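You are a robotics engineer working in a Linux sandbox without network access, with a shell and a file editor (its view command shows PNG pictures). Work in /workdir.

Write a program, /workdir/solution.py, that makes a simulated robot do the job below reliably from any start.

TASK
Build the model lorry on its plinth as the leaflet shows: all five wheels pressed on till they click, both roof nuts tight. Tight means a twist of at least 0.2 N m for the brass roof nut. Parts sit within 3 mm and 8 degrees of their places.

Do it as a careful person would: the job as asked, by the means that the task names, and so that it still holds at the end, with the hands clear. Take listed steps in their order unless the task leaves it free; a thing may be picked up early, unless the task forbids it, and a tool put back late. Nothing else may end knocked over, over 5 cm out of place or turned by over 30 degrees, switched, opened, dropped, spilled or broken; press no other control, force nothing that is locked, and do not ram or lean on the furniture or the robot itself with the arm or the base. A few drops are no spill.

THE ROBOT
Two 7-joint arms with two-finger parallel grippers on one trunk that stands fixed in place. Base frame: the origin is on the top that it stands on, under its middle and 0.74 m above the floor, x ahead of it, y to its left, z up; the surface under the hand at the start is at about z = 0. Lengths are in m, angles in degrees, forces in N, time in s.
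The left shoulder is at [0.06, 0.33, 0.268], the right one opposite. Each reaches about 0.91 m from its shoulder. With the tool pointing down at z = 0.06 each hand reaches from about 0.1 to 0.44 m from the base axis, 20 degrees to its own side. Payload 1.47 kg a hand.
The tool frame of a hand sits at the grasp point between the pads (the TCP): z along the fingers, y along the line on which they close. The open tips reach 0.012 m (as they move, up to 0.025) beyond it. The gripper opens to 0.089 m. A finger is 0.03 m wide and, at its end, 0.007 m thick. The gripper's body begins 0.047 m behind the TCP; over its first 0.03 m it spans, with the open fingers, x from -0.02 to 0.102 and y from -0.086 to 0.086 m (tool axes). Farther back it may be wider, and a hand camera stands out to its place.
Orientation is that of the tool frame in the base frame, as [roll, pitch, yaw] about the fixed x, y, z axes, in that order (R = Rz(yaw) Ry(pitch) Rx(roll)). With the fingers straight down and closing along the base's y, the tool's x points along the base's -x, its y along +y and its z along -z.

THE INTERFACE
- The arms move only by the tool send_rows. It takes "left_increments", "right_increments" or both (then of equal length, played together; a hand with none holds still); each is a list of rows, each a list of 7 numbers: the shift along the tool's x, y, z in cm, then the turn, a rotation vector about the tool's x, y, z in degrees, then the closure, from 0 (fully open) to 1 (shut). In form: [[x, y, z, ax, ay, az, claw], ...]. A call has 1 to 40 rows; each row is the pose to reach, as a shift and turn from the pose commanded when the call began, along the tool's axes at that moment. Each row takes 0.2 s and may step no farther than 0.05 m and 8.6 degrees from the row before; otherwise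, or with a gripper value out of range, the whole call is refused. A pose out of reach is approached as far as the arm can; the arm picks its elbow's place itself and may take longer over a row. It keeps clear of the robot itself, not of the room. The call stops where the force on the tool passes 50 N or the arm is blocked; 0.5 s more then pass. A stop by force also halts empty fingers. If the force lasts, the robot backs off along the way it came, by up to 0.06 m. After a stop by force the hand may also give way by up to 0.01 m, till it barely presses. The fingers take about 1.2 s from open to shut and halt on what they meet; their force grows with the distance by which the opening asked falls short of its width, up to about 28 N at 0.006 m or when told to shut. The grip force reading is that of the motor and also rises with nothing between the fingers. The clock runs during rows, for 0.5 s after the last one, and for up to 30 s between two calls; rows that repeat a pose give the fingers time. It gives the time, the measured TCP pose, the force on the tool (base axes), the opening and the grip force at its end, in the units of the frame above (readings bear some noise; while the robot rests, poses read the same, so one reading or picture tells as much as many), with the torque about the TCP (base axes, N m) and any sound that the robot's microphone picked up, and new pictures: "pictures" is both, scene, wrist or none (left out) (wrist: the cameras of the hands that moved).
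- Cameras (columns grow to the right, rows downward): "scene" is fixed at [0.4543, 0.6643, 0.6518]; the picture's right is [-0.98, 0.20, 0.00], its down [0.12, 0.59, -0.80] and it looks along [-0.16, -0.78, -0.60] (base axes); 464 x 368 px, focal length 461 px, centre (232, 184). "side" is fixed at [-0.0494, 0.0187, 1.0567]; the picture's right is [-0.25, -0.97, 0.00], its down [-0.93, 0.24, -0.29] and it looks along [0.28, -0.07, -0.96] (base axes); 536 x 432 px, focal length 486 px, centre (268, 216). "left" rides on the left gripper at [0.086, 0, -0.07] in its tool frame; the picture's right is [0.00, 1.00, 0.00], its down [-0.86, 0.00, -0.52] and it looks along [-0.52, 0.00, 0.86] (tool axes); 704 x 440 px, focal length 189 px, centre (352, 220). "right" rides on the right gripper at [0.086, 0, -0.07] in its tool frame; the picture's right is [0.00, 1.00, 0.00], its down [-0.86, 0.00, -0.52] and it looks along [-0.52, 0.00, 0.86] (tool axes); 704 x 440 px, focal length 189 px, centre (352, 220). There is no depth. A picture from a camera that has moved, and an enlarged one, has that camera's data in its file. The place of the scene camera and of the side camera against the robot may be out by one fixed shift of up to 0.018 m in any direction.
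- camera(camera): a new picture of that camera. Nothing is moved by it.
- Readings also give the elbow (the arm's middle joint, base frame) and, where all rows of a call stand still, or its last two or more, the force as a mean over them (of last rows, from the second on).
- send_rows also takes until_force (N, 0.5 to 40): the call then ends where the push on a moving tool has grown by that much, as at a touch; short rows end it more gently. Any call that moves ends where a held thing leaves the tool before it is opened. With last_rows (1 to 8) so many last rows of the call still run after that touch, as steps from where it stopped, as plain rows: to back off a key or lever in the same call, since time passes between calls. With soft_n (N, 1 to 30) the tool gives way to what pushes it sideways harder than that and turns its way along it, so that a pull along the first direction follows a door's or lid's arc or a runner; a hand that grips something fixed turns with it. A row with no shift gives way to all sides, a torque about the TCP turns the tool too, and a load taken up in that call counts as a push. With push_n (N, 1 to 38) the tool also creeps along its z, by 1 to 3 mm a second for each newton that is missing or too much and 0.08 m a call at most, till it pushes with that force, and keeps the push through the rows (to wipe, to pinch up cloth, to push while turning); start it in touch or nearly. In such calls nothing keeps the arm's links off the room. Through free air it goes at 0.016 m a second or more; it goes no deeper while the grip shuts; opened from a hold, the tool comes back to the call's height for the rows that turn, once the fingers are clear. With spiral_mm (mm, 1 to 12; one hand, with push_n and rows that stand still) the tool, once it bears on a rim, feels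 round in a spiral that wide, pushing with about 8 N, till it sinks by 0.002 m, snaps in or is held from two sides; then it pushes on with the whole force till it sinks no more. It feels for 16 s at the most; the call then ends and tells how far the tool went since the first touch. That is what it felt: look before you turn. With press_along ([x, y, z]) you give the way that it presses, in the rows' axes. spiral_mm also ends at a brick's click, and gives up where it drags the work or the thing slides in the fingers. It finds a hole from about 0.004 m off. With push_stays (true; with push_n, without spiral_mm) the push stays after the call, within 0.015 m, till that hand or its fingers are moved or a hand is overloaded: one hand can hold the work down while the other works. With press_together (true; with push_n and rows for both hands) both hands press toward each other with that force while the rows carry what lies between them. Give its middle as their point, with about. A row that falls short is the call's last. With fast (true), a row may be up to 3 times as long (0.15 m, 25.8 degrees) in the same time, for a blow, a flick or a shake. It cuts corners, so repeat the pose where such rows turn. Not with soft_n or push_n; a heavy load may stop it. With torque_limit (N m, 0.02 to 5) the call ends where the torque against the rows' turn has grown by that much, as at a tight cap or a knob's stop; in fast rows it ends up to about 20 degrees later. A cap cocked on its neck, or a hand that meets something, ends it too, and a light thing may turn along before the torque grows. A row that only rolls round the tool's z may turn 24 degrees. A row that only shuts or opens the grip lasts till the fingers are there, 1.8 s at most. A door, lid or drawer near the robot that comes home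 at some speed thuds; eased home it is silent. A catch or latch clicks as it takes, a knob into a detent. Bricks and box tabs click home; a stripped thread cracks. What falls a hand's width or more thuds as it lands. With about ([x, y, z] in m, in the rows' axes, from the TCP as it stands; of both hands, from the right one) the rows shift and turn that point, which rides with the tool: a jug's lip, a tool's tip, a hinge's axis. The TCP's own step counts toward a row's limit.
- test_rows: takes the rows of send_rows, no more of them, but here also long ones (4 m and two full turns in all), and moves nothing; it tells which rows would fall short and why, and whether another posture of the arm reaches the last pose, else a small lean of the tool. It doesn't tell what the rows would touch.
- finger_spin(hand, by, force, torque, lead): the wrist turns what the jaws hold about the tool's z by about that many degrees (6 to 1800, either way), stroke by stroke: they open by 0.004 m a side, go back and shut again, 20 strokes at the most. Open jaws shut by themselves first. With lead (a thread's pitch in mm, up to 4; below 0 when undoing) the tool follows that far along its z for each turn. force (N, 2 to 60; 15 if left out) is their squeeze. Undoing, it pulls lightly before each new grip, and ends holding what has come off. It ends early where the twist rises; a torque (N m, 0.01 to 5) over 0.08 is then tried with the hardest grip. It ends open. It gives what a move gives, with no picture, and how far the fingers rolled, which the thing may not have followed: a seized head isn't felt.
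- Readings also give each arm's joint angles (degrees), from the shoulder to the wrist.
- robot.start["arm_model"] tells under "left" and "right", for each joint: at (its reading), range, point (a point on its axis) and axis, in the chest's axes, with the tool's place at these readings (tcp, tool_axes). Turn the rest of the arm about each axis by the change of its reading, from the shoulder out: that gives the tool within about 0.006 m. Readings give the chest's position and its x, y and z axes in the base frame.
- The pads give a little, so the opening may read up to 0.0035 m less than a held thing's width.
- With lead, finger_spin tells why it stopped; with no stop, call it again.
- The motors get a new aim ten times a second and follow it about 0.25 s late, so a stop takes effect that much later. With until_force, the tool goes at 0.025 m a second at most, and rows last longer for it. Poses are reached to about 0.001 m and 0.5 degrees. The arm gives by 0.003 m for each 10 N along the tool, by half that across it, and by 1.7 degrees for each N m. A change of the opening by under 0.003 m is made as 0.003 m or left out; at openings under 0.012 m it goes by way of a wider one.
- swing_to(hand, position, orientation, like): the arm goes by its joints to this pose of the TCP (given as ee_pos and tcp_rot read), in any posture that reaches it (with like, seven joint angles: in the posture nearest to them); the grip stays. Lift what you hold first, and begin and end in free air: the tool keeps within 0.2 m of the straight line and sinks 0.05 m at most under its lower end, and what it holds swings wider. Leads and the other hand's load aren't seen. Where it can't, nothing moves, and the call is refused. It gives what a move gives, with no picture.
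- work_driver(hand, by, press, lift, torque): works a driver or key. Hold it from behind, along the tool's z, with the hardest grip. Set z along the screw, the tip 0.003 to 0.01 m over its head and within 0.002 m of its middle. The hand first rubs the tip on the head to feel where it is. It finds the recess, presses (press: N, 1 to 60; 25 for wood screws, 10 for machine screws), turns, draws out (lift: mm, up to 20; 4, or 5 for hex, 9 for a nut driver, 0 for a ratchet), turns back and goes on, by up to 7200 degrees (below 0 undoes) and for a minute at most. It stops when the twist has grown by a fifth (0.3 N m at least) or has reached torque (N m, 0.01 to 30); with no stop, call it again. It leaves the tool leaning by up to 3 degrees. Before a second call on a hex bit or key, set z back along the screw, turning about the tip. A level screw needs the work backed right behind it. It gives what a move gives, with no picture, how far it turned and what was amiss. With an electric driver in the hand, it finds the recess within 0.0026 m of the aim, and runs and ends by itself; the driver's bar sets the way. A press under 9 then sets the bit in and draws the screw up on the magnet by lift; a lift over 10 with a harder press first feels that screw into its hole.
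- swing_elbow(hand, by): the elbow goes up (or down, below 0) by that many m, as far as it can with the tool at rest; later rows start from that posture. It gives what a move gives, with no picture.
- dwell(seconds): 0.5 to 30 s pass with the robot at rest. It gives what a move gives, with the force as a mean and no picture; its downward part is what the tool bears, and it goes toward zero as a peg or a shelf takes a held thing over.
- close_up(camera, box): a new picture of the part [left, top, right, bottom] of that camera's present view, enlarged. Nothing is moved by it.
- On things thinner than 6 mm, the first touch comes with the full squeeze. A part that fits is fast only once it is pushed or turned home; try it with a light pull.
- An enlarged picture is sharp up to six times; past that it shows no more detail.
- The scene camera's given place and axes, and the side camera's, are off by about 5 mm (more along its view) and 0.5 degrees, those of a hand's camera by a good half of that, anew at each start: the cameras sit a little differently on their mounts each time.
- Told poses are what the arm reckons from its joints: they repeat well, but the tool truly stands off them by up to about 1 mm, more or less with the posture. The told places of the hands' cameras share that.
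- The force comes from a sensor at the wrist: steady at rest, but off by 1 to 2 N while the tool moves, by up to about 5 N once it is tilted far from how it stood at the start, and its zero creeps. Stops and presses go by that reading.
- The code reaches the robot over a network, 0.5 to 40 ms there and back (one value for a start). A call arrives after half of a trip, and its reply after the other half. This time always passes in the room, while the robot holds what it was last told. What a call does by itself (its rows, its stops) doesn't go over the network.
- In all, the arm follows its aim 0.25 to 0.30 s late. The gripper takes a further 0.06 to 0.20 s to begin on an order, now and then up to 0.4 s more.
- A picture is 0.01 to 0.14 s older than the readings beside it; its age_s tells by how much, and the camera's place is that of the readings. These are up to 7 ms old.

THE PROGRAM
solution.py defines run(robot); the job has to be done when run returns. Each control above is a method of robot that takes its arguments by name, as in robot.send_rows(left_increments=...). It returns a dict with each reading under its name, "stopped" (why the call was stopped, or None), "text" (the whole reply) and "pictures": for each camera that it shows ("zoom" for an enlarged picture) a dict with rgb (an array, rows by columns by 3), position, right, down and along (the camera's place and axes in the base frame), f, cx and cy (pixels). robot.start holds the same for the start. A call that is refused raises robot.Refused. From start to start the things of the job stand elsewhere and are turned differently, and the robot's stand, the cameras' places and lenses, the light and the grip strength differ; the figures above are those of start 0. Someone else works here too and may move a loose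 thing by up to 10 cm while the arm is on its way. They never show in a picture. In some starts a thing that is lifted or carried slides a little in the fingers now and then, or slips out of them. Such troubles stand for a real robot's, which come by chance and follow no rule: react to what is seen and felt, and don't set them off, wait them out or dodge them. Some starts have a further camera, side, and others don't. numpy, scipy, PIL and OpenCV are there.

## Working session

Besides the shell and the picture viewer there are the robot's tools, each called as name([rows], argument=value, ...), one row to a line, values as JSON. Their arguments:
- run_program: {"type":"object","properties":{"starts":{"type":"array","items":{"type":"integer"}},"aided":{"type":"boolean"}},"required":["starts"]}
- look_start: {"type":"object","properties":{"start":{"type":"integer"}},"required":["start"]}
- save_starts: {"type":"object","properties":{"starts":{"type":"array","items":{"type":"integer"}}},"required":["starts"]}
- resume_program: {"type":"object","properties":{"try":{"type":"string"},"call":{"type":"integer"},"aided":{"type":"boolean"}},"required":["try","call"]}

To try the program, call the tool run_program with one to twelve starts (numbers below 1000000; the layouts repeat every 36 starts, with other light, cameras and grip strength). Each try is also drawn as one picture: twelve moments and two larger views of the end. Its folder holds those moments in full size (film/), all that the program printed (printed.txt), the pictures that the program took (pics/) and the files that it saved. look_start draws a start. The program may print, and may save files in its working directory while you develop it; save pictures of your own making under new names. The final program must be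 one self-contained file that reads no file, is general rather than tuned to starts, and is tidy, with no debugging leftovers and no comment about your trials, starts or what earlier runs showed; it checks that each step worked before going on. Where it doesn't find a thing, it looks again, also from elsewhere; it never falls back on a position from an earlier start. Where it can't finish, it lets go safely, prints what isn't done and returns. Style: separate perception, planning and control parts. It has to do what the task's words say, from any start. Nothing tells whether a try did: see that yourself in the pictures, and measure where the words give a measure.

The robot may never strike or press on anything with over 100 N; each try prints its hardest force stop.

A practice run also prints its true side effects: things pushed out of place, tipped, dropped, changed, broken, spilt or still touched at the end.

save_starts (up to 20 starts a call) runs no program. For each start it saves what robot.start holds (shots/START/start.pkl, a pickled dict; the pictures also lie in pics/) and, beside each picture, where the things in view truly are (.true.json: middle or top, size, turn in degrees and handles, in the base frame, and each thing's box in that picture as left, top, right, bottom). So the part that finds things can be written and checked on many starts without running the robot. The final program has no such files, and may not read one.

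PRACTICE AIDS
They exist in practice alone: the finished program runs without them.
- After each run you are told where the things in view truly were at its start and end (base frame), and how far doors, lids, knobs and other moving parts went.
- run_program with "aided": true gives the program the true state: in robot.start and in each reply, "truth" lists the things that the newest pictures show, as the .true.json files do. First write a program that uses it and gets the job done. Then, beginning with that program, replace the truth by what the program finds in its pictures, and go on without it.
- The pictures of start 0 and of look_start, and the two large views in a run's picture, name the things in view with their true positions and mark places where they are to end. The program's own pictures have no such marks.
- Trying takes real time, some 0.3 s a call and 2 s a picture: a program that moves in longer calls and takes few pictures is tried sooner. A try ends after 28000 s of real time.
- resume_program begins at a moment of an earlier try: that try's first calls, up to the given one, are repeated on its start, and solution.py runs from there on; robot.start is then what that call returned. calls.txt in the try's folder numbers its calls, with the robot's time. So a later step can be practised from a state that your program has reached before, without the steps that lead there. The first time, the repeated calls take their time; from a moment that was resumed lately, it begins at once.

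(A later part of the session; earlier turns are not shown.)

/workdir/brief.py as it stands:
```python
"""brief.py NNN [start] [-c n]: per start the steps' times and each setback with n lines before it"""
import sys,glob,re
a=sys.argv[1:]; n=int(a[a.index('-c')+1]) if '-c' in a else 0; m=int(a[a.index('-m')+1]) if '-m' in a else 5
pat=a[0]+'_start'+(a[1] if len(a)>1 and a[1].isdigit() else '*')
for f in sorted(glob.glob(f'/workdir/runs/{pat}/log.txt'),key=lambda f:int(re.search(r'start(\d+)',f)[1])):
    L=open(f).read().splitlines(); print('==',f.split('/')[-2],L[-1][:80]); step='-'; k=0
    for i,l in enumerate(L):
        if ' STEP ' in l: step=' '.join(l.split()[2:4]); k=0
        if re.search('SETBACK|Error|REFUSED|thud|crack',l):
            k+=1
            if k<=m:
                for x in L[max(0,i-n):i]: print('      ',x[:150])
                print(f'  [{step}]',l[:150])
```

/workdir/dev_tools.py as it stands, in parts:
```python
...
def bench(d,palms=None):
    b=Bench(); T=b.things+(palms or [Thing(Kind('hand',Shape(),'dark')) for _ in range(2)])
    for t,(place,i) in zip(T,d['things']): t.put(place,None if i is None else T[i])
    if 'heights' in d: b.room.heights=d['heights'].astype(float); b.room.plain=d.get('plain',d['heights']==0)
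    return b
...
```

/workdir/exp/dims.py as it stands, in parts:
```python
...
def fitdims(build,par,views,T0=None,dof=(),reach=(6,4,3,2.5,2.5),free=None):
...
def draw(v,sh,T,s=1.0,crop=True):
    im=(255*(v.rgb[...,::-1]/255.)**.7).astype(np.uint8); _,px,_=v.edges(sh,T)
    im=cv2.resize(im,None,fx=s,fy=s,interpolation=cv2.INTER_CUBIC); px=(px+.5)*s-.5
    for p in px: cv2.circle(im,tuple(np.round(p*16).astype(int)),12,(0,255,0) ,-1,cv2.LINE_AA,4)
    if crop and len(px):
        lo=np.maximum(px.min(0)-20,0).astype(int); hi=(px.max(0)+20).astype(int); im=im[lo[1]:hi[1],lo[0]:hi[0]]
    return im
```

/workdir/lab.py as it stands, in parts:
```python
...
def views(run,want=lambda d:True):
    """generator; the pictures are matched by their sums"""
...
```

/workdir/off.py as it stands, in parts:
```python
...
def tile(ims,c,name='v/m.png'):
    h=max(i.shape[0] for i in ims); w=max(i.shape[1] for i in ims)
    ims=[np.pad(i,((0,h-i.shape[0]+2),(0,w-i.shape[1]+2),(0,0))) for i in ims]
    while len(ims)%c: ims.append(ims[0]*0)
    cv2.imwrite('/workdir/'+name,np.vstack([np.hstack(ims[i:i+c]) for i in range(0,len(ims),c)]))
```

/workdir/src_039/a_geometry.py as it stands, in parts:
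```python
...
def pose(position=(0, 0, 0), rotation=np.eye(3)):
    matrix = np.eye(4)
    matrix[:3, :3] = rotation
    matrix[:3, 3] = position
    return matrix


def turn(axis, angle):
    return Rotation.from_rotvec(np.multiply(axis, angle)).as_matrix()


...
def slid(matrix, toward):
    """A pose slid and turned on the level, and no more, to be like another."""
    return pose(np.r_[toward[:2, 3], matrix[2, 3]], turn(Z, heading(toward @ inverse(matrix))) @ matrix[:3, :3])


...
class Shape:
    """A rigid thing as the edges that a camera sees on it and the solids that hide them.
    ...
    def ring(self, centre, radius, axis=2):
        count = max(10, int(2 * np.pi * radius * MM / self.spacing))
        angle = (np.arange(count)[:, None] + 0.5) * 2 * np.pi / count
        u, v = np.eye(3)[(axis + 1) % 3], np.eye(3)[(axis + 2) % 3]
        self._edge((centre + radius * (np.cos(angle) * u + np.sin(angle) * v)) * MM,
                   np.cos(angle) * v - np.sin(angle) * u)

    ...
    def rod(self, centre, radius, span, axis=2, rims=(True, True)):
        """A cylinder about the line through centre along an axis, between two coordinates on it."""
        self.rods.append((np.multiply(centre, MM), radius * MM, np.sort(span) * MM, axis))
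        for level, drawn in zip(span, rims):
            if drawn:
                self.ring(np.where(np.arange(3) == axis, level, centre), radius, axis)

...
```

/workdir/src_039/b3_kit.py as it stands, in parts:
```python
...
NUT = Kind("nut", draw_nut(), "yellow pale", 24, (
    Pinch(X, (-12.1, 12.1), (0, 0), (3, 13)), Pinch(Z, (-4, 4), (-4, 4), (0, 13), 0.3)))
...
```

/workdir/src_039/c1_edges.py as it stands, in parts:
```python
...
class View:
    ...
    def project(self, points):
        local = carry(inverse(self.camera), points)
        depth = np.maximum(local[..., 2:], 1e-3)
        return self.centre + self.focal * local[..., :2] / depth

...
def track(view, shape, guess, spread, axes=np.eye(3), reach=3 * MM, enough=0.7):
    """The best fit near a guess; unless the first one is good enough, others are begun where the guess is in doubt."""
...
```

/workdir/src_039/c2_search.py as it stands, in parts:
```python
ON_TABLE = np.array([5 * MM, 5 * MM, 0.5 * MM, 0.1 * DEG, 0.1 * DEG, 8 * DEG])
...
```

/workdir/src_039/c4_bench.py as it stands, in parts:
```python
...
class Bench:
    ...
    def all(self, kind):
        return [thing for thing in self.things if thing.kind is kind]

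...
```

View /workdir/v/m.png

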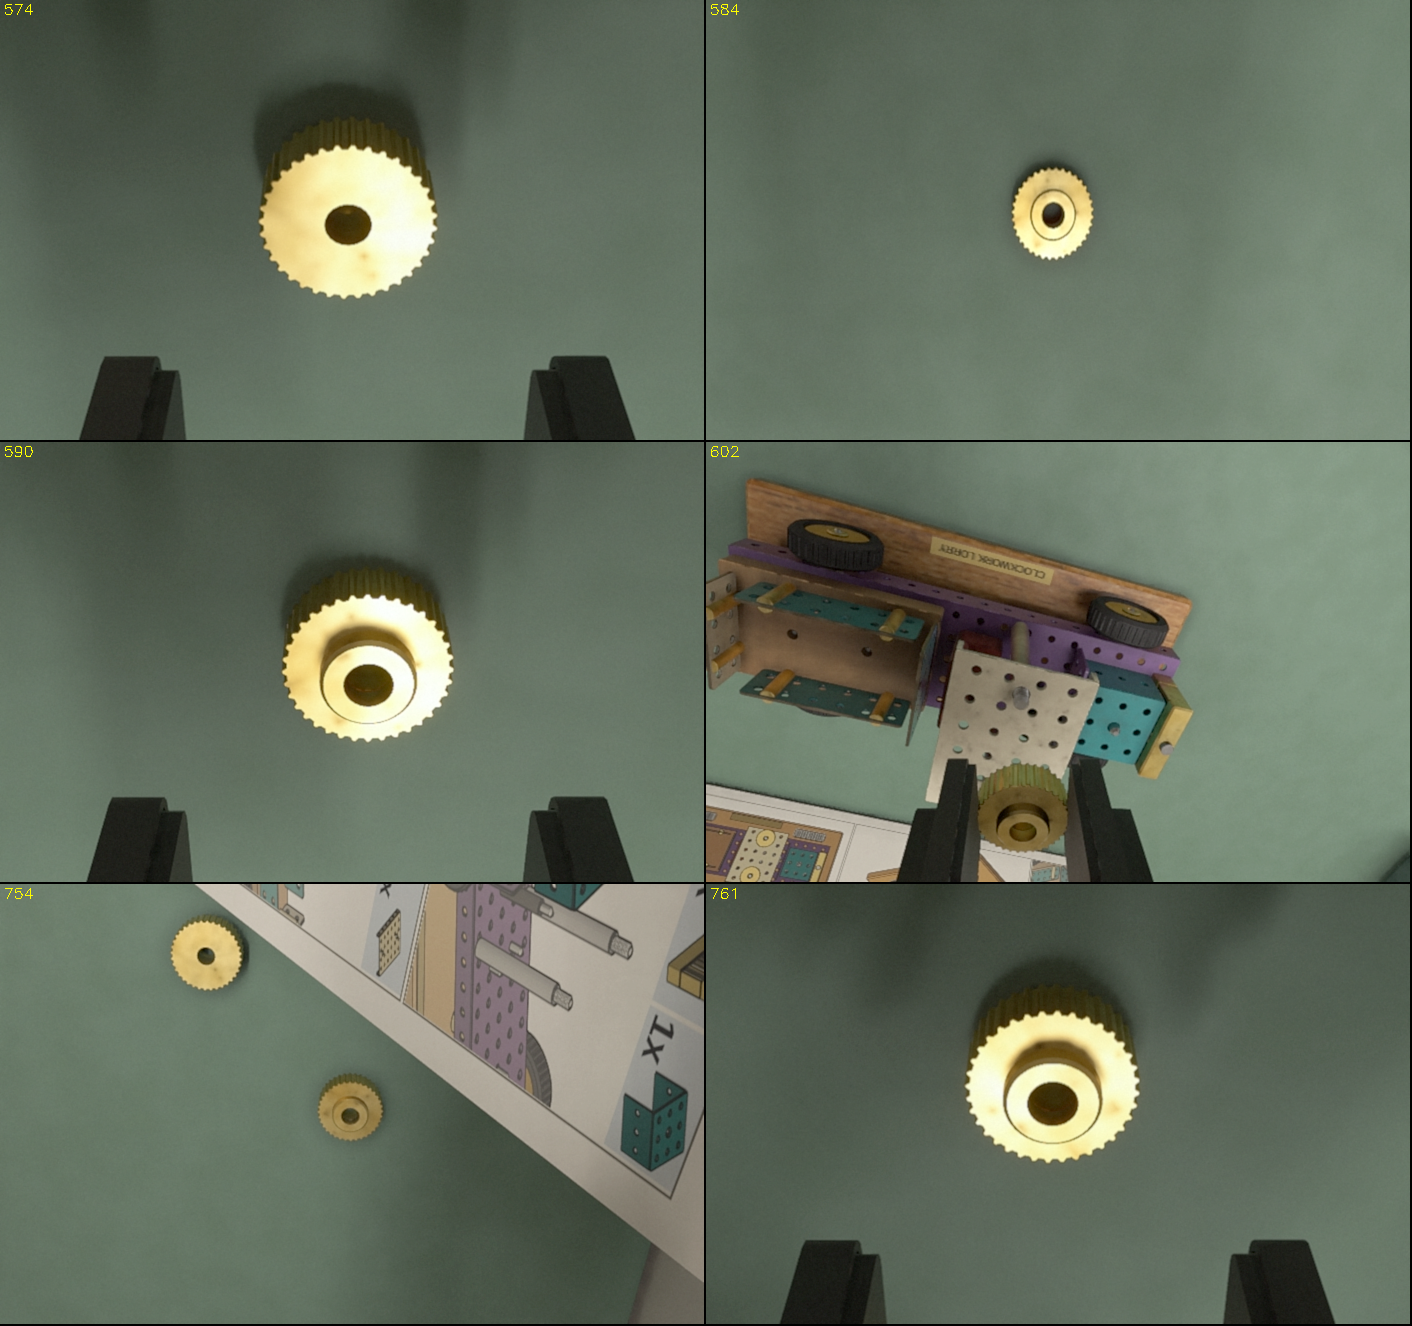

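```bash
cd /workdir; cat src/a_geometry.py | sed -n 95,300p; cat exp/dims.py; cat lab.py
```

```text
def slid(matrix, toward):
    """A pose slid and turned on the level, and no more, to be like another."""
    return pose(np.r_[toward[:2, 3], matrix[2, 3]], turn(Z, heading(toward @ inverse(matrix))) @ matrix[:3, :3])


def wrap(angle):
    return (angle + np.pi) % (2 * np.pi) - np.pi


def hand_down(yaw, lean=0.0):
    """Tool axes with the fingers down and the camera toward yaw; lean swings the fingers away from it."""
    return turn(Z, yaw) @ np.diag([1.0, -1.0, -1.0]) @ turn(Y, -lean)


def _box_distance(excess):
    return (np.linalg.norm(np.maximum(excess, 0), axis=1) + np.minimum(excess.max(1), 0)).min(initial=np.inf)


class Shape:
    """A rigid thing as the edges that a camera sees on it and the solids that hide them.

    It is drawn in millimetres from boxes and rods along the axes of its own frame.
    """

    def __init__(self, spacing=1.5):
        self.spacing = spacing * MM
        self.points = np.zeros((0, 3))
        self.tangents = np.zeros((0, 3))
        self.boxes = []
        self.rods = []

    def _edge(self, points, tangents):
        self.points = np.vstack([self.points, points])
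        self.tangents = np.vstack([self.tangents, np.broadcast_to(tangents, points.shape)])

    def _fractions(self, length):
        count = max(2, int(length / self.spacing))
        return (np.arange(count)[:, None] + 0.5) / count

    def line(self, start, end, trim=0.0):
        start, end = np.multiply(start, MM), np.multiply(end, MM)
        along = unit(end - start)
        start, end = start + trim * MM * along, end - trim * MM * along
        self._edge(start + self._fractions(np.linalg.norm(end - start)) * (end - start), along)

    def ring(self, centre, radius, axis=2):
        count = max(10, int(2 * np.pi * radius * MM / self.spacing))
        angle = (np.arange(count)[:, None] + 0.5) * 2 * np.pi / count
        u, v = np.eye(3)[(axis + 1) % 3], np.eye(3)[(axis + 2) % 3]
        self._edge((centre + radius * (np.cos(angle) * u + np.sin(angle) * v)) * MM,
                   np.cos(angle) * v - np.sin(angle) * u)

    def solid(self, xs, ys, zs):
        self.boxes.append(np.sort([xs, ys, zs]).T * MM)

    def box(self, xs, ys, zs, bevel=0.0, trim=1.0):
        self.solid(xs, ys, zs)
        spans = np.sort([xs, ys, zs]).astype(float)
        for axis, i, j in itertools.product(range(3), (0, 1), (0, 1)):
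            u, v = (axis + 1) % 3, (axis + 2) % 3
            if np.ptp(spans[axis]) < 2 * trim + 1:
                continue
            for cut_u, cut_v in {(bevel, 0.0), (0.0, bevel)}:
                ends = np.zeros((2, 3))
                ends[:, axis] = spans[axis]
                ends[:, u] = spans[u, i] + cut_u * (1 - 2 * i)
                ends[:, v] = spans[v, j] + cut_v * (1 - 2 * j)
                self.line(*ends, trim)

    def rod(self, centre, radius, span, axis=2, rims=(True, True)):
        """A cylinder about the line through centre along an axis, between two coordinates on it."""
        self.rods.append((np.multiply(centre, MM), radius * MM, np.sort(span) * MM, axis))
        for level, drawn in zip(span, rims):
            if drawn:
                self.ring(np.where(np.arange(3) == axis, level, centre), radius, axis)

    @cached_property
    def hulls(self):
        """The corners of each solid, a rod taken as a prism."""
        hulls = [np.array(list(itertools.product(*box.T))) for box in self.boxes]
        angle = (np.arange(16)[:, None] + 0.5) * np.pi / 8
        for centre, radius, span, axis in self.rods:
            u, v, along = np.roll(np.eye(3), -axis - 1, 0)
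            rim = centre * (1 - along) + radius * (np.cos(angle) * u + np.sin(angle) * v) / np.cos(np.pi / 16)
            hulls.append(np.vstack([rim + level * along for level in span]))
        return hulls

    @cached_property
    def corners(self):
        return np.vstack(self.hulls or [self.points])

    @cached_property
    def middle(self):
        return (self.corners.min(0) + self.corners.max(0)) / 2

    @cached_property
    def radius(self):
        return np.linalg.norm(self.corners - self.middle, axis=1).max()

    @cached_property
    def balance(self):
        """About where its weight bears."""
        volumes = [ConvexHull(hull).volume for hull in self.hulls]
        return np.average([hull.mean(0) for hull in self.hulls], 0, volumes)

    @cached_property
    def footings(self):
        """The directions, in its own frame, that point down while it lies steady on a table."""
        found = []
        normals = np.unique(ConvexHull(self.corners).equations[:, :3].round(6), axis=0)
        for down in sorted(normals, key=lambda normal: (normal[2] > -0.999, -np.abs(normal).max())):
            flat = (self.corners - self.balance) @ upending(down).T
            sole = flat[flat[:, 2] < flat[:, 2].min() + 0.01 * MM, :2]
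            if ConvexHull(sole, qhull_options="QJ").equations[:, 2].max() < 0.15 * flat[:, 2].min():
                found.append(down)
        return found

    @cached_property
    def surface(self):
        """Points spread over the solids' surfaces."""
        def steps(low, high):
            return np.linspace(low, high, int((high - low) / (3.5 * MM)) + 2)

        points = []
        for low, high in self.boxes:
            lattice = np.array(list(itertools.product(*map(steps, low, high))))
            points.append(lattice[((lattice == low) | (lattice == high)).any(1)])
        for centre, radius, span, axis in self.rods:
            u, v, along = np.roll(np.eye(3), -axis - 1, 0)
            angle = np.linspace(0, 2 * np.pi, 8 + int(radius / (0.7 * MM)), endpoint=False)[:, None]
            rim = np.cos(angle) * u + np.sin(angle) * v
            rings = [(radius, level) for level in steps(*span)] + list(itertools.product(steps(0, radius)[:-1], span))
            points += [centre * (1 - along) + size * rim + level * along for size, level in rings]
        return np.vstack(points)

    def distance(self, points):
        """How near the points come to the solids; below zero, how deep they go in."""
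        nearest = np.inf
        for low, high in self.boxes:
            nearest = min(nearest, _box_distance(np.maximum(low - points, points - high)))
        for centre, radius, span, axis in self.rods:
            radial = np.linalg.norm(np.delete(points - centre, axis, 1), axis=1) - radius
            axial = np.maximum(span[0] - points[:, axis], points[:, axis] - span[1])
            nearest = min(nearest, _box_distance(np.c_[radial, axial]))
        return nearest

    def outline(self, eye):
        """All edge points and their tangents for an eye, the rods' flanks included."""
        points, tangents = [self.points], [self.tangents]
        for centre, radius, span, axis in self.rods:
            along = np.eye(3)[axis]
            toward = (eye - centre) * (1 - along)
            distance = np.linalg.norm(toward)
            if distance < 1.5 * radius:
                continue
            toward, cos = toward / distance, radius / distance
            spine = centre * (1 - along) + (span[0] + self._fractions(np.ptp(span)) * np.ptp(span)) * along
            for side in (-1, 1):
                points.append(spine + radius * (cos * toward + side * np.sqrt(1 - cos**2) * np.cross(along, toward)))
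                tangents.append(np.broadcast_to(along, spine.shape))
        return np.vstack(points), np.vstack(tangents)

    def hides(self, points, eye, skin=0.15 * MM):
        """Which points the solids, pared by a skin, hide from the eye."""
        rays = eye - points
        rays = np.where(np.abs(rays) < 1e-9, 1e-9, rays)
        hidden = np.zeros(len(points), bool)
        if self.boxes:
            low, high = np.transpose(self.boxes, (1, 2, 0))[..., None] - points.T[:, None]
            a, b = (low + skin) / rays.T[:, None], (high - skin) / rays.T[:, None]
            enter, leave = np.minimum(a, b).max(0), np.maximum(a, b).min(0)
            hidden = ((leave > np.maximum(enter, 0)) & (enter < 1)).any(0)
        for centre, radius, span, axis in self.rods:
            across = [(axis + 1) % 3, (axis + 2) % 3]
            start, ray = (points - centre)[:, across], rays[:, across]
            square = (ray**2).sum(1)
            middle = -(start * ray).sum(1) / square
            spread = middle**2 - ((start**2).sum(1) - (radius - skin) ** 2) / square
            half = np.sqrt(np.maximum(spread, 0))
            a = (span[0] + skin - points[:, axis]) / rays[:, axis]
            b = (span[1] - skin - points[:, axis]) / rays[:, axis]
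            enter = np.maximum(middle - half, np.minimum(a, b))
            leave = np.minimum(middle + half, np.maximum(a, b))
            hidden |= (leave > np.maximum(enter, 0)) & (enter < 1)
        return hidden


class Group(Shape):
    """Several shapes that stand at given poses, taken as one."""

    def __init__(self, members):
        super().__init__()
        self.members = members

    @cached_property
    def hulls(self):
        return [carry(where, hull) for shape, where in self.members for hull in shape.hulls]

    def outline(self, eye):
        drawn = [(shape.outline(carry(inverse(where), eye)), where) for shape, where in self.members]
        return (np.vstack([carry(where, points) for (points, _), where in drawn]),
                np.vstack([tangents @ where[:3, :3].T for (_, tangents), where in drawn]))

    def hides(self, points, eye, skin=0.15 * MM):
        return np.any([shape.hides(carry(inverse(where), points), carry(inverse(where), eye), skin)
                       for shape, where in self.members], 0)
import sys; sys.path.insert(0,'/workdir')
from off import *
import pickle
exec(open('/workdir/src/a_geometry.py').read()); exec(open('/workdir/src/c1_edges.py').read())
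def V(p,T): return View(p.im[...,::-1],T,p.f,p.c)
def fitdims(build,par,views,T0=None,dof=(),reach=(6,4,3,2.5,2.5),free=None):
    names=[k for k in par if free is None or k in free]; x=np.array([par[k] for k in names],float); x0=x.copy()
    T=np.eye(4) if T0 is None else T0
    mk=lambda x:build(**{**par,**dict(zip(names,x))})
    for w in reach:
        sh=mk(x); shs=[mk(x+1e-4*e) for e in np.eye(len(x))]; O=[];S=[];J=[]
        for v in views:
            eye=carry(inverse(T),v.camera[:3,3]); P,_=sh.outline(eye)
            pts,px,n=v.edges(sh,T)
            if not len(pts): continue
            d={tuple(p):i for i,p in enumerate(P)}; idx=[d[tuple(p)] for p in pts]
            o,s=v.contrast(px,n,int(w)+1); j=[]
            for s2 in shs:
                Q=s2.outline(eye)[0]
                j.append(((v.project(carry(T,Q[idx]))-px)*n).sum(1)/1e-4 if len(Q)==len(P) else np.zeros(len(px)))
            for k in dof: j.append(((v.project(carry(T@from_twist(np.eye(6)[k]*1e-6),pts))-px)*n).sum(1)/1e-3)
            O.append(o);S.append(s);J.append(np.array(j).T)
        O,S,J=map(np.concatenate,(O,S,J)); st=np.zeros(J.shape[1]); ix=np.arange(len(J))
        for sg in np.geomspace(w*.6,max(.8,w*.25),8):
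            vo=S*np.exp(-.5*((O-(J@st)[:,None])/sg)**2); b=vo.argmax(1); W=vo[ix,b]
            A=(J.T*W)@J+np.eye(len(st))*0.5; st=np.linalg.solve(A,(J.T*W)@O[ix,b])
        x=x+st[:len(x)]; t=np.zeros(6); t[list(dof)]=st[len(x):]/1000; T=T@from_twist(t)
    print('  '.join(f'{k}={v:.2f}({s:.2f})' for k,v,s in zip(names,x,np.sqrt(np.diag(np.linalg.inv(A))))),'support',W.mean().round(2),T[:3,3],np.degrees(heading(T)).round(2))
    return mk(x),T
def draw(v,sh,T,s=1.0,crop=True):
    im=(255*(v.rgb[...,::-1]/255.)**.7).astype(np.uint8); _,px,_=v.edges(sh,T)
    im=cv2.resize(im,None,fx=s,fy=s,interpolation=cv2.INTER_CUBIC); px=(px+.5)*s-.5
    for p in px: cv2.circle(im,tuple(np.round(p*16).astype(int)),12,(0,255,0) ,-1,cv2.LINE_AA,4)
    if crop and len(px):
        lo=np.maximum(px.min(0)-20,0).astype(int); hi=(px.max(0)+20).astype(int); im=im[lo[1]:hi[1],lo[0]:hi[0]]
    return im
"""offline helpers on top of the built solution"""
import sys,glob,json,pickle,time,re,os,importlib
sys.path.insert(0,'/workdir')
import numpy as np, cv2
from solution import *
from off import tile, truth
np.set_printoptions(precision=4,suppress=True,linewidth=170)
def load(f,opening=FULL_OPENING):
    j=json.load(open(f[:-3]+'json')); im=cv2.imread(f)[...,::-1].copy()
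    cam=pose(j['position'],straighten(np.transpose([j['right'],j['down'],j['along']])))
    v=View(im,cam,j['f'],(j['cx']-.5,j['cy']-.5),(draw_hand(opening),cam@inverse(CAMERA))); v.name=f.split('/')[-1][:-4]; return v
def files(run,pat='*'):
    return sorted([f for f in glob.glob(f'/workdir/runs/{run}/pics/{pat}.png') if not re.search('scene|side',f.split('/')[-1])],key=lambda f:int(f.split('/')[-1].split('_')[0]))
def bgr(v): return v.rgb[...,::-1].copy()
def overlay(im,v,shape,T,col=(0,255,255)):
    for p in v.edges(shape,T)[1]: im[int(round(p[1])),int(round(p[0]))]=col
    return im
def start(i): return pickle.load(open(f'/workdir/shots/{i%36}/start.pkl','rb'))
def records(run):
    fh=open(glob.glob(f'/workdir/runs/{run}/**/views.pkl',recursive=True)[0],'rb'); L=[]
    while fh.peek(1):
        x=pickle.load(fh); L+=x if isinstance(x,list) else [x]
    return L
def views(run,want=lambda d:True):
    """generator; the pictures are matched by their sums"""
    cache=f'/tmp/sums_{run}.pkl'
    if not os.path.exists(cache): pickle.dump({int(cv2.imread(f)[::7,::7].sum()):f for f in files(run)},open(cache,'wb'))
    ims=pickle.load(open(cache,'rb'))
    for d in records(run):
        if d['sum'] not in ims or not want(d): continue
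        f=ims[d['sum']]; v=View(cv2.imread(f)[...,::-1].copy(),d['tool']@d['mount'],d['f'],d['centre'],(draw_hand(d['opening']),d['tool'])); v.name=f.split('/')[-1][:-4]; v.d=d; yield v
```

```bash
cd /workdir; cat src/c2_search.py; python brief.py 039 -c 4 -m 3 | grep -v "^$" | head -120
```

```text
ON_TABLE = np.array([5 * MM, 5 * MM, 0.5 * MM, 0.1 * DEG, 0.1 * DEG, 8 * DEG])
ON_THINGS = np.array([4 * MM, 4 * MM, 4 * MM, 10 * DEG, 10 * DEG, 10 * DEG])


def find_patches(view, solid):
    """The whole patches that some pixels of a view make up, less thin cords."""
    scale = view.pixel_size(view.on_level(view.size / 2, 0))
    brush = cv2.getStructuringElement(cv2.MORPH_ELLIPSE, (1 + 2 * int(np.clip(3.2 * MM / scale, 2, 12)),) * 2)
    holes, _ = ndimage.label(~solid)
    solid = solid | (np.bincount(holes.ravel()) * scale**2 < (9 * MM) ** 2)[holes]
    labels, count = ndimage.label(cv2.morphologyEx(solid.astype(np.uint8), cv2.MORPH_OPEN, brush))
    cut = np.r_[labels[0], labels[-1], labels[:, 0], labels[:, -1]]
    patches = [ndimage.binary_fill_holes(labels == label) for label in range(1, count + 1) if label not in cut]
    return [patch for patch in patches if patch.sum() * view.pixel_size(view.on_level(centroid(patch), 0)) ** 2 > (11 * MM) ** 2]


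def centroid(mask):
    moments = cv2.moments(mask.astype(np.uint8))
    return np.array([moments["m10"], moments["m01"]]) / max(moments["m00"], 1)


def overlap(first, second):
    return np.count_nonzero(first & second) / max(np.count_nonzero(first | second), 1)


class Ground:
    """The table with some things on it, as the heights on which a part that an eye sees may have come to lie."""

    CELL = 4 * MM

    def __init__(self, points, eye):
        self.eye = eye
        self.corner = points[:, :2].min(0, initial=1) - 5 * self.CELL
        cells = np.rint((points[:, :2] - self.corner) / self.CELL).astype(int)
        heights = np.zeros(cells.max(0, initial=0) + 6)
        np.maximum.at(heights, tuple(cells.T), points[:, 2])
        self.heights = ndimage.grey_erosion(ndimage.grey_closing(heights, 2), 3)
        self.hooks = ndimage.grey_dilation(heights, 3)

    def _rises(self, shape, where):
        """The way to the eye, and how far up it a shape is clear of the ground, and of all that it might hang on."""
        points = carry(where, shape.surface[::1 + len(shape.surface) // 100])
        sight = self.eye - carry(where, shape.middle)
        rises = np.arange(66) * 2 * MM - carry(where, shape.corners)[:, 2].min()
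        x, y, z = np.moveaxis(points + rises[:, None, None] * sight / sight[2], -1, 0)
        cells = tuple(np.clip(np.rint((each - low) / self.CELL).astype(int), 0, count - 1)
                      for each, low, count in zip((x, y), self.corner, self.heights.shape))
        return sight / sight[2], *(rises[(z > heights[cells] - MM).all(1).argmax()] for heights in (self.heights, self.hooks))

    def perches(self, shape, where):
        """The poses on a line of sight at which a shape may have come to rest."""
        way, lowest, highest = self._rises(shape, where)
        return [shifted(where, rise * way) for rise in np.arange(lowest, highest + MM, 0.02)]

    def lodge(self, shape, where):
        """A pose slid along the line of sight, as little as will do, to where something may bear it."""
        way, lowest, highest = self._rises(shape, where)
        return shifted(where, np.clip(0, lowest, highest) * way)


def laid(view, pixel, shape, rest, yaw):
    """A shape's pose with its middle at a pixel, resting in a given way and turned by an angle."""
    middle = carry(rest, shape.middle)
    return pose(view.on_level(pixel, middle[2]), turn(Z, yaw)) @ pose(-middle) @ rest


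def nudged(view, shape, where, pixels):
    """A pose shifted on the level by so many pixels."""
    middle = carry(where, shape.middle)
    return shifted(where, view.on_level(view.project(middle) + pixels, middle[2]) - middle)


def match_outline(view, patch, hidden, shape, rest, yaws, shrink=3):
    """The places and turns at which a shape, resting in a given way, covers a patch best, each with how well."""
    small, seen, aim = patch[::shrink, ::shrink], ~hidden[::shrink, ::shrink], centroid(patch)
    poses, scores = [], []
    for yaw in np.linspace(0, 2 * np.pi, yaws, endpoint=False):
        where = laid(view, aim, shape, rest, yaw)
        drawn = view.silhouette(shape, where, shrink) & seen
        if not 0.3 < drawn.sum() / max(small.sum(), 1) < 3:
            return []
        poses.append(nudged(view, shape, where, aim - centroid(drawn) * shrink))
        scores.append(overlap(view.silhouette(shape, poses[-1], shrink) & seen, small))
    scores = np.array(scores)
    peaks = (scores >= ndimage.maximum_filter1d(scores, max(yaws // 8, 3), mode="wrap")) & (scores > 0.55)
    return [Fit(poses[index], scores[index]) for index in np.argsort(-scores) if peaks[index]][:4]


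def match_askew(view, patch, hidden, shape, rest, ground, shrink=4, reach=18):
    """For each turn and each likely height of a shape in an attitude, where it covers a patch best, and how well."""
    small, seen = (np.pad(mask[::shrink, ::shrink], reach).astype(np.float32) for mask in (patch, ~hidden))
    aim = centroid(patch)
    for yaw in np.arange(0, 360, 15) * DEG:
        for where in ground.perches(shape, laid(view, aim, shape, rest, yaw)):
            drawn = view.silhouette(shape, where, shrink).astype(np.uint8)
            left, top, width, height = cv2.boundingRect(drawn)
            if width:
                stamp = drawn[top:top + height, left:left + width].astype(np.float32)
                common, shown = (cv2.matchTemplate(mask[top:top + height + 2 * reach, left:left + width + 2 * reach],
                                                   stamp, cv2.TM_CCORR) for mask in (small, seen))
                _, score, _, spot = cv2.minMaxLoc(common / (shown + small.sum() - common + 0.1 * (stamp.sum() - shown)))
                yield Fit(nudged(view, shape, where, np.subtract(spot, reach) * shrink), score)


def recognise(view, patch, hidden, shape, rests):
    """The pose on the table at which a shape explains a patch best, scored by its edges and by its silhouette."""
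    def judge(guess, enough):
        fit = track(view, shape, guess, ON_TABLE, reach=max(4 * MM, 0.06 * shape.radius), enough=enough)
        fit.pose = slid(guess, fit.pose)
        drawn = view.silhouette(shape, fit.pose)
        shown = drawn.any() and np.mean(hidden[drawn]) < 0.25
        return Fit(fit.pose, shown * fit.support * overlap(drawn & ~hidden, patch) ** 2)

    yaws = int(np.clip(shape.radius / MM, 24, 90))
    fits = [judge(guess.pose, 0) for rest in rests for guess in match_outline(view, patch, hidden, shape, rest, yaws)]
    fits += [judge(fit.pose, 0.7) for fit in fits if fit.support > 0.25 and shape.radius > 0.06]
    return max(fits, key=lambda fit: fit.support, default=Fit(np.eye(4), 0.0))


def recognise_askew(view, patch, hidden, kind, ground):
    """The same for a part in any attitude, lying on or against other things."""
    def judge(guess, enough):
        fit = track(view, kind.shape, ground.lodge(kind.shape, guess), ON_THINGS, reach=4 * MM, enough=enough)
        where = ground.lodge(kind.shape, fit.pose)
        cover = overlap(view.silhouette(kind.shape, where) & ~hidden, patch)
        sound = view.missing(kind.shape, where) < 0.06 and view.likeness(kind, where) > 0.3
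        return Fit(where, sound * fit.support * min(fit.count / 80, 1) * min(cover / 0.75, 1), fit.count)

    def best(fits, count):
        return sorted(fits, key=lambda fit: -fit.evidence)[:count]

    def varied(fits, count):
        chosen = []
        for fit in best((fit for fit in fits if fit.support > 0.5), 8 * count):
            if kind.unlike(fit.pose[:3, :3].T, [other[:3, :3].T for other in chosen], 10 * DEG):
                chosen.append(fit.pose)
        return chosen[:count]

    matches = [list(match_askew(view, patch, hidden, kind.shape, rest, ground)) for rest in kind.attitudes]
    guesses = varied(itertools.chain(*matches), 30) + [guess for fits in matches[:len(kind.rests)] for guess in varied(fits, 4)]
    fits = best([judge(guess, 0) for guess in guesses], 4)
    return best([Fit(np.eye(4), 0.0), *fits, *(judge(fit.pose, 0.75) for fit in fits if fit.support > 0.25)], 1)[0]
== 039_start300 707 END real 2202 cpu 119 fitted 16
== 039_start301 1792 END real 6285 cpu 659 fitted 14
       128     measure wheel rack s 0.59 m 0.000 c 0.98 [ 0.6 -0.1  0.3 -0.  -0.3  0. ] 
       128     measure wheel s 0.59 m 0.000 c 0.33 [-0.1 -0.1  0.1  0.1  0.1  0. ] 
       131     grip 43.5 (43.3) 27.3
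       132   put right lean 0 [  40  -28    0  146    0   62 -140] cost 0.32 ret 0.00 sweep 0
  [2 wheel] 133    ! send_rows stopped in row 6 (right hand): the held thing left the tool; the commanded pose is now the measured one thud
       128     measure wheel s 0.59 m 0.000 c 0.33 [-0.1 -0.1  0.1  0.1  0.1  0. ] 
       131     grip 43.5 (43.3) 27.3
       132   put right lean 0 [  40  -28    0  146    0   62 -140] cost 0.32 ret 0.00 sweep 0
       133    ! send_rows stopped in row 6 (right hand): the held thing left the tool; the commanded pose is now the measured one thud
  [2 wheel] 133 SETBACK the wheel slipped from the right hand
       199   reconsider wheel None 0.5592981307783518
       199     measure wheel s 0.56 m 0.000 c 0.41 [-1.6 -0.8 -0.1 -0.1  0.  -0.1] 
       202     grip 43.5 (43.3) 27.4
       203   put right lean 15 [ 68   6   0 114  17  57  95] cost 0.54 ret 0.00 sweep 0
  [3 wheel] 204    REFUSED swing_to [ 68.   6.   0. 114.  17.  57.  95.] it found no way there; nothing moved
       574     measure nut s 0.42 m 0.000 c 0.97 [ 0.4 -1.7 -0.  -0.2  0.2  0. ] 
       577     grip 25.0 (24.2) 28.3
       578   put right lean 0 [  49  -10    0  131    0   59 -144] cost 0.08 ret 0.00 sweep 300
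       579    ! send_rows stopped in row 6 (right hand): the held thing left the tool; the commanded pose is now the measured one None
  [14 nut] 579 SETBACK the nut slipped from the right hand
       611   pull 0.2 162.1
       612   pull -0.5 162.89999999999998
       613   pull -0.4 163.8
       614   pull -0.19999999999999998 164.6
  [14 nut] 616 SETBACK the nut slipped from the right hand
       739     measure nut s 0.08 m 0.311 c 0.58 [-0.3 -0.6 -0.6 -3.1 -1.4  0. ] 
       742     measure nut s 0.02 m 1.000 c 0.02 [-0.5  0.8  0.   0.2  0.2  0. ] 
       743     measure nut s 0.00 m 0.000 c 0.50 [0. 0. 0. 0. 0. 0.] 
       743   plan nut [ 561. -324.    6.] to TABLE [313. 163.   0.] w 24.2 tip [  0. -11.  15.] total 3.72 right lean 45 [ -15    1    0  128   57   54 -112]
  [14 nut] 747    ! send_rows None thud
== 039_start302 692 END real 2278 cpu 187 fitted 16
       594 STEP 15 nut clock 842.8 real 1905
       594   plan nut [ 314. -268.    6.] to chassis w 24.2 tip [0. 0. 5.] total 0.53 left lean 0 [-67  38   0  66   0  76 143] cost 0.00 ret 0.00 sweep 0
       604     measure nut s 0.47 m 0.000 c 0.92 [-0.8 -1.  -0.   0.  -0.1 -0. ] 
       607     grip 0.0 (24.2) 22.4
  [15 nut] 608 SETBACK the fingers missed the nut
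== 039_start303 755 END real 2555 cpu 187 fitted 16
       318   released out 0.6 aside 2.0 turn 2.7
       318 STEP 6 bonnet clock 422.5 real 994
       318   plan bonnet [-41. 110.  16.] to TABLE [ 375. -337.    0.] w 39.0 tip [ 0. -4. 22.] total 4.16 right lean 15 [ 64  12  40 106  -4  79  17] cost 1
       323    ? right hand would fall short: row 3, 4, 5, 6 (row 3: the arm would meet the other arm; short by 0.006 m and 0.0 degrees; another posture of th
  [6 bonnet] 323 SETBACK the right hand cannot get down there
       318   plan bonnet [-41. 110.  16.] to TABLE [ 375. -337.    0.] w 39.0 tip [ 0. -4. 22.] total 4.16 right lean 15 [ 64  12  40 106  -4  79  17] cost 1
       323    ? right hand would fall short: row 3, 4, 5, 6 (row 3: the arm would meet the other arm; short by 0.006 m and 0.0 degrees; another posture of th
       323 SETBACK the right hand cannot get down there
       323   plan bonnet [-41. 110.  16.] to TABLE [463. 338.   0.] w 39.0 tip [ 0.  0. 19.] total 4.51 left lean 0 [-167  -64   40  155   36   84  120] cost
  [6 bonnet] 323    REFUSED swing_to [ 60.   7.  28. 110.   1. 100.  13.] it found no way there; nothing moved
== 039_start304 985 END real 3182 cpu 231 fitted 16
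       310   plan bonnet [417. -61.  16.] to chassis w 40.0 tip [ 0.  0. 11.] total 0.21 right lean 0 [ 37  -3   0 124   0  60 103] cost 0.02 ret 0.00 sweep 
       317     measure bonnet s 0.78 m 0.000 c 0.64 [ 0.7 -1.  -0.2  0.2 -0.  -0.4] 
       320     grip 40.0 (40.0) 27.3
       321   put right lean 0 [ 75   0   0 120   0  60 -17] cost 0.13 ret 0.00 sweep 0
  [6 bonnet] 323    ! swing_to stopped (right hand): the held thing left the tool; the commanded pose is now the measured one thud
       317     measure bonnet s 0.78 m 0.000 c 0.64 [ 0.7 -1.  -0.2  0.2 -0.  -0.4] 
       320     grip 40.0 (40.0) 27.3
       321   put right lean 0 [ 75   0   0 120   0  60 -17] cost 0.13 ret 0.00 sweep 0
       323    ! swing_to stopped (right hand): the held thing left the tool; the commanded pose is now the measured one thud
  [6 bonnet] 323 SETBACK the bonnet slipped from the right hand
       377     measure bonnet s 0.76 m 0.000 c 0.81 [ 0.3  0.  -0.2 -0.3  0.1  0.1] 
       380     grip 40.0 (40.0) 28.1
       381   put right lean 0 [ 75   0   0 120   0  60 -17] cost 0.09 ret 0.00 sweep 0
       382    ! send_rows stopped in row 7 (right hand): the held thing left the tool; the commanded pose is now the measured one None
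  [6 bonnet] 382 SETBACK the bonnet slipped from the right hand
       561     measure seat s 0.47 m 0.000 c 0.92 [-0.1  0.2  0.   0.3  0.  -0.1] 
       561     measure chassis s 0.66 m 0.000 c 0.71 [-0.1  0.3 -0.   0.1 -0.   0. ] 
       561     out 8.3 aside 2.7 turn 0.2 F [-0.3  0.6 -0.4] 
       563     out 5.3 aside 2.9 turn 0.2 F [-0.3  0.5  0.4] touch
  [8 seat] 565 SETBACK the seat does not go in
       609     measure seat s 0.48 m 0.000 c 0.91 [-0.  -0.   0.   0.1 -0.   0. ] 
       609     measure chassis s 0.64 m 0.000 c 0.74 [-0.3 -0.3 -0.6  0.1  0.   0. ] 
       609     out 8.6 aside 2.7 turn 0.3 F [-0.2  0.5 -0.4] 
       611     out 5.5 aside 2.4 turn 0.2 F [-0.5  0.6  0.6] touch
  [8 seat] 613 SETBACK the seat does not go in
       657     measure seat s 0.43 m 0.000 c 0.92 [ 0.1  0.4 -0.   0.4  0.  -0. ] 
       657     measure chassis s 0.67 m 0.000 c 0.76 [ 0.  -0.  -0.3 -0.1  0.  -0. ] 
       657     out 10.3 aside 2.6 turn 0.4 F [-0.3  0.4 -0.4] 
       659     out 7.4 aside 2.1 turn 0.3 F [-0.1  0.6  0.1] touch
  [8 seat] 661 SETBACK the seat does not go in
== 039_start305 683 END real 2170 cpu 149 fitted 16
       366   released out 0.6 aside 0.8 turn 0.2
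       366 STEP 9 load bed clock 462.6 real 1069
       366   plan load bed [  99. -109.   25.] to chassis w 56.9 tip [-29.   0.   8.] total 1.70 left lean 15 [-85  -9   0 135   1  39  -2] cost 0.97 ret 0.0
       371    ? left hand would fall short: row 2, 3, 4, 5, 6, 7 (row 2: the arm would meet the other arm; short by 0.02 m and 0.0 degrees; another posture o
  [9 load] 371 SETBACK the left hand cannot get down there
       371    ? left hand would fall short: row 2, 3, 4, 5, 6, 7 (row 2: the arm would meet the other arm; short by 0.02 m and 0.0 degrees; another posture o
       371 SETBACK the left hand cannot get down there
       371   plan load bed [  99. -109.   25.] to chassis w 56.9 tip [-29.   0.   8.] total 1.72 left lean 15 [-44 -12 -40 135 -12  40   7] cost 1.15 ret 0.0
       374    ? left hand would fall short: row 2, 3, 4, 5, 6, 7 (row 2: the arm would meet the other arm; short by 0.025 m and 0.0 degrees; another posture 
  [9 load] 374 SETBACK the left hand cannot get down there
```

```bash
cd /workdir; cat > exp/nutdim.py <<'E'
from lab import *
import dev_tools as D
src=open('/workdir/exp/dims.py').read().split('\n'); exec('\n'.join(src[4:]))
def build(R,H,r,h,r0,r1):
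    s=Shape(.5); s.rod((0,0,0),R,(h,H)); s.rod((0,0,0),r,(0,h),rims=(True,True)); s.ring((0,0,0),r0); s.ring((0,0,H),r1); return s
V={v.d['call']:v for v in views('039_start301',lambda d:d['call'] in (574,590,761,602,605,778))}
ims=[]
par=dict(R=12.1,H=13,r=6.2,h=3,r0=3.25,r1=3.25)
for c,over in ((574,0),(590,1),(761,1)):
    v=V[c]; b=D.bench(v.d['state']); t=min((t for t in b.all(NUT) if t.mounting is not None),key=lambda t:np.linalg.norm(v.project(t.middle)-v.size/2))
    m=t.middle; T=pose([m[0],m[1],0]) if not over else pose([m[0],m[1],.013],turn(X,np.pi))
    f=track(v,NUT.shape,T,ON_TABLE); T=slid(T,f.pose); print(c,f.support,f.count)
    ims.append(draw(v,NUT.shape,T,2.5))
    sh,T=fitdims(build,par,[v],T,dof=(0,1),reach=(10,6,4,3,2.5),free=['R','r','h','r0'] if over else ['R','h','r1'])
    ims.append(draw(v,sh,T,2.5))
ims=[cv2.resize(i,(500,560)) for i in ims]
tile(ims[::2]+ims[1::2],3)
E
OMP_NUM_THREADS=1 timeout 500 python -m exp.nutdim
```

```text
574 0.44695060355007943 191
R=11.89(0.01)  h=3.00(1.41)  r1=3.19(0.02) support 0.56 [ 0.4821 -0.3522  0.    ] 0.0
590 0.3758677353996055 245
R=12.27(0.02)  r=6.39(0.02)  h=3.00(1.41)  r0=3.46(0.02) support 0.5 [ 0.4168 -0.3655  0.013 ] -0.0
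761 0.37668403711515924 244
R=11.85(0.02)  r=6.39(0.02)  h=3.00(1.41)  r0=3.47(0.02) support 0.48 [ 0.6137 -0.3695  0.013 ] -0.0
```

View /workdir/v/m.png

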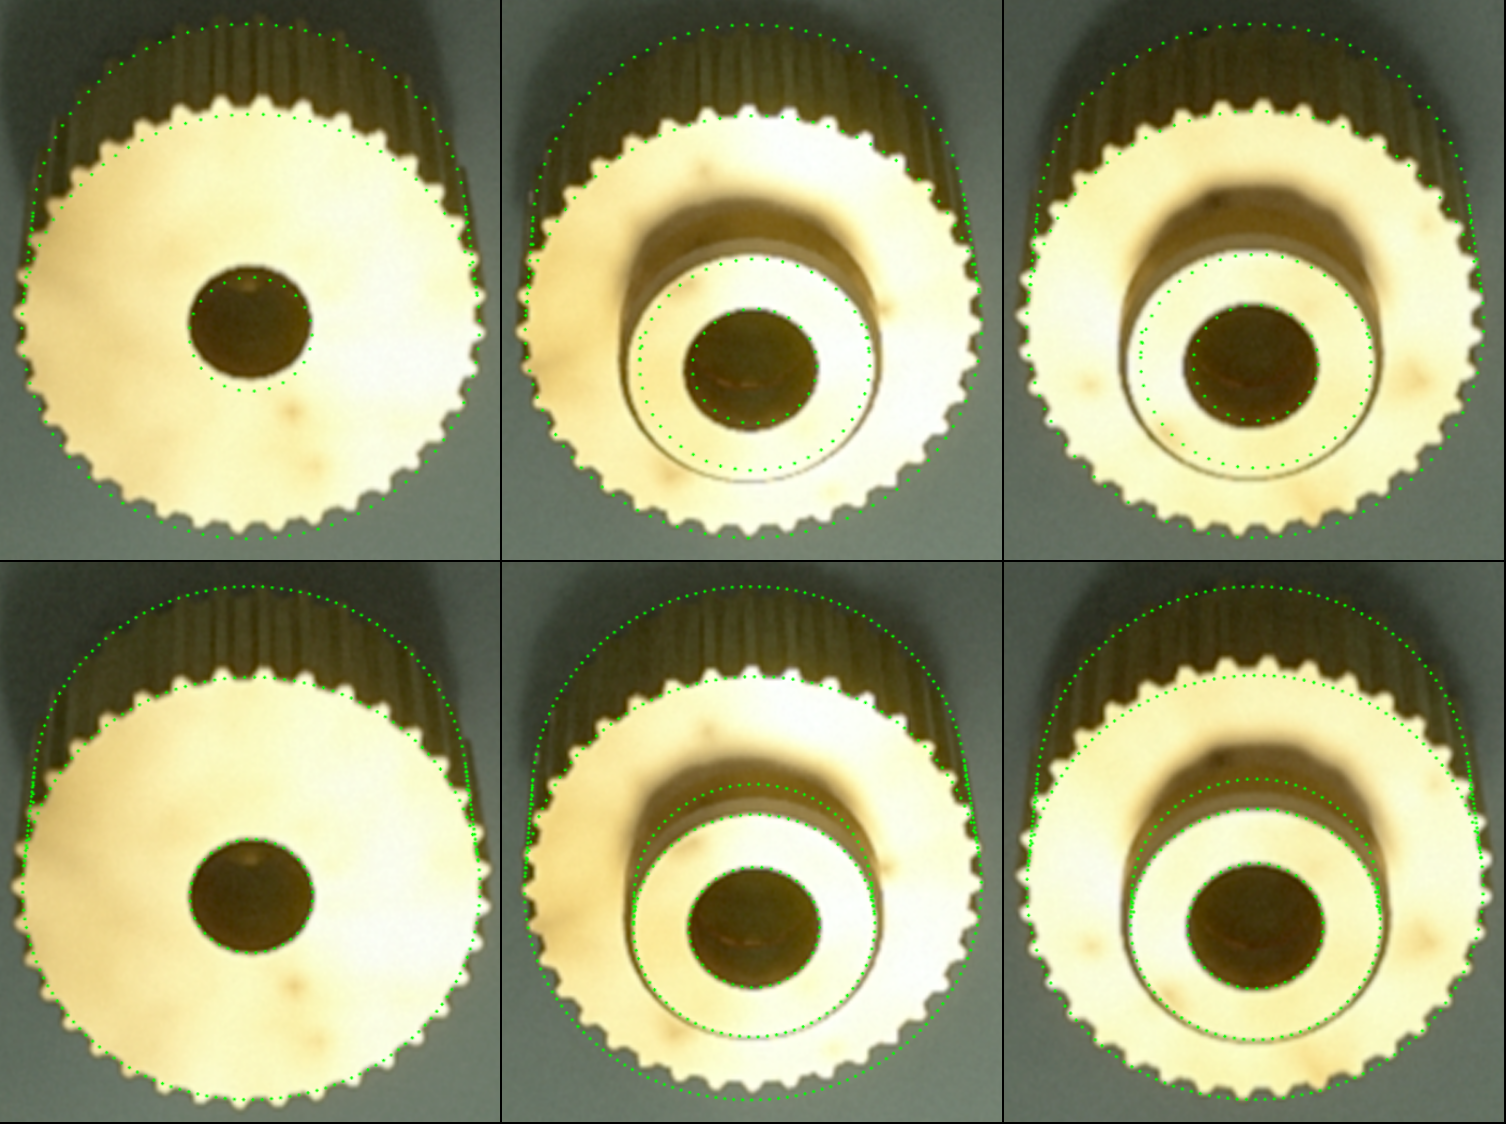

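```bash
cd /workdir; sed -i 's/par=dict(R=12.1,H=13,r=6.2,h=3,/par=dict(R=11.9,H=13,r=6.4,h=4.2,/; s/s=Shape(.5); s.rod((0,0,0),R,(h,H)); s.rod((0,0,0),r,(0,h),rims=(True,True))/s=Shape(.5); s.rod((0,0,0),R,(h,H)); s.rod((0,0,0),r,(0,h),rims=(True,False))/' exp/nutdim.py; OMP_NUM_THREADS=1 timeout 500 python -m exp.nutdim; grep -n "NUT\b\|NUT_" src/*.py | grep -v "^src/b3" | head -30
```

```text
574 0.44695060355007943 191
R=11.89(0.01)  h=4.01(0.10)  r1=3.19(0.02) support 0.57 [ 0.4821 -0.3522  0.    ] 0.0
590 0.3758677353996055 245
R=12.21(0.02)  r=6.39(0.02)  h=4.48(0.06)  r0=3.46(0.02) support 0.58 [ 0.4168 -0.3655  0.013 ] -0.0
761 0.37668403711515924 244
R=11.86(0.01)  r=6.39(0.02)  h=3.98(0.06)  r0=3.47(0.02) support 0.64 [ 0.6137 -0.3695  0.013 ] -0.0
src/d3_planner.py:6:NUT_WIDTH = 24.2 * MM
src/d3_planner.py:7:NUT_OPENING = 35 * MM
src/d3_planner.py:253:        tools = self._all_round(step, 6 * MM + tip_reach(NUT_WIDTH))
src/d3_planner.py:254:        return self.reach.best_stand(tools, NUT_OPENING, np.zeros((0, 3)), turning=True)
src/f2_fitter.py:247:        arm = self._come_down(stand, nut, NUT_OPENING)
src/f2_fitter.py:262:        if not arm.closes_on(NUT_WIDTH):
src/f2_fitter.py:263:            arm.grip(NUT_OPENING)
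src/f2_fitter.py:269:        arm.grip(NUT_OPENING)
src/f3_builder.py:124:        if step.kind is NUT:
```

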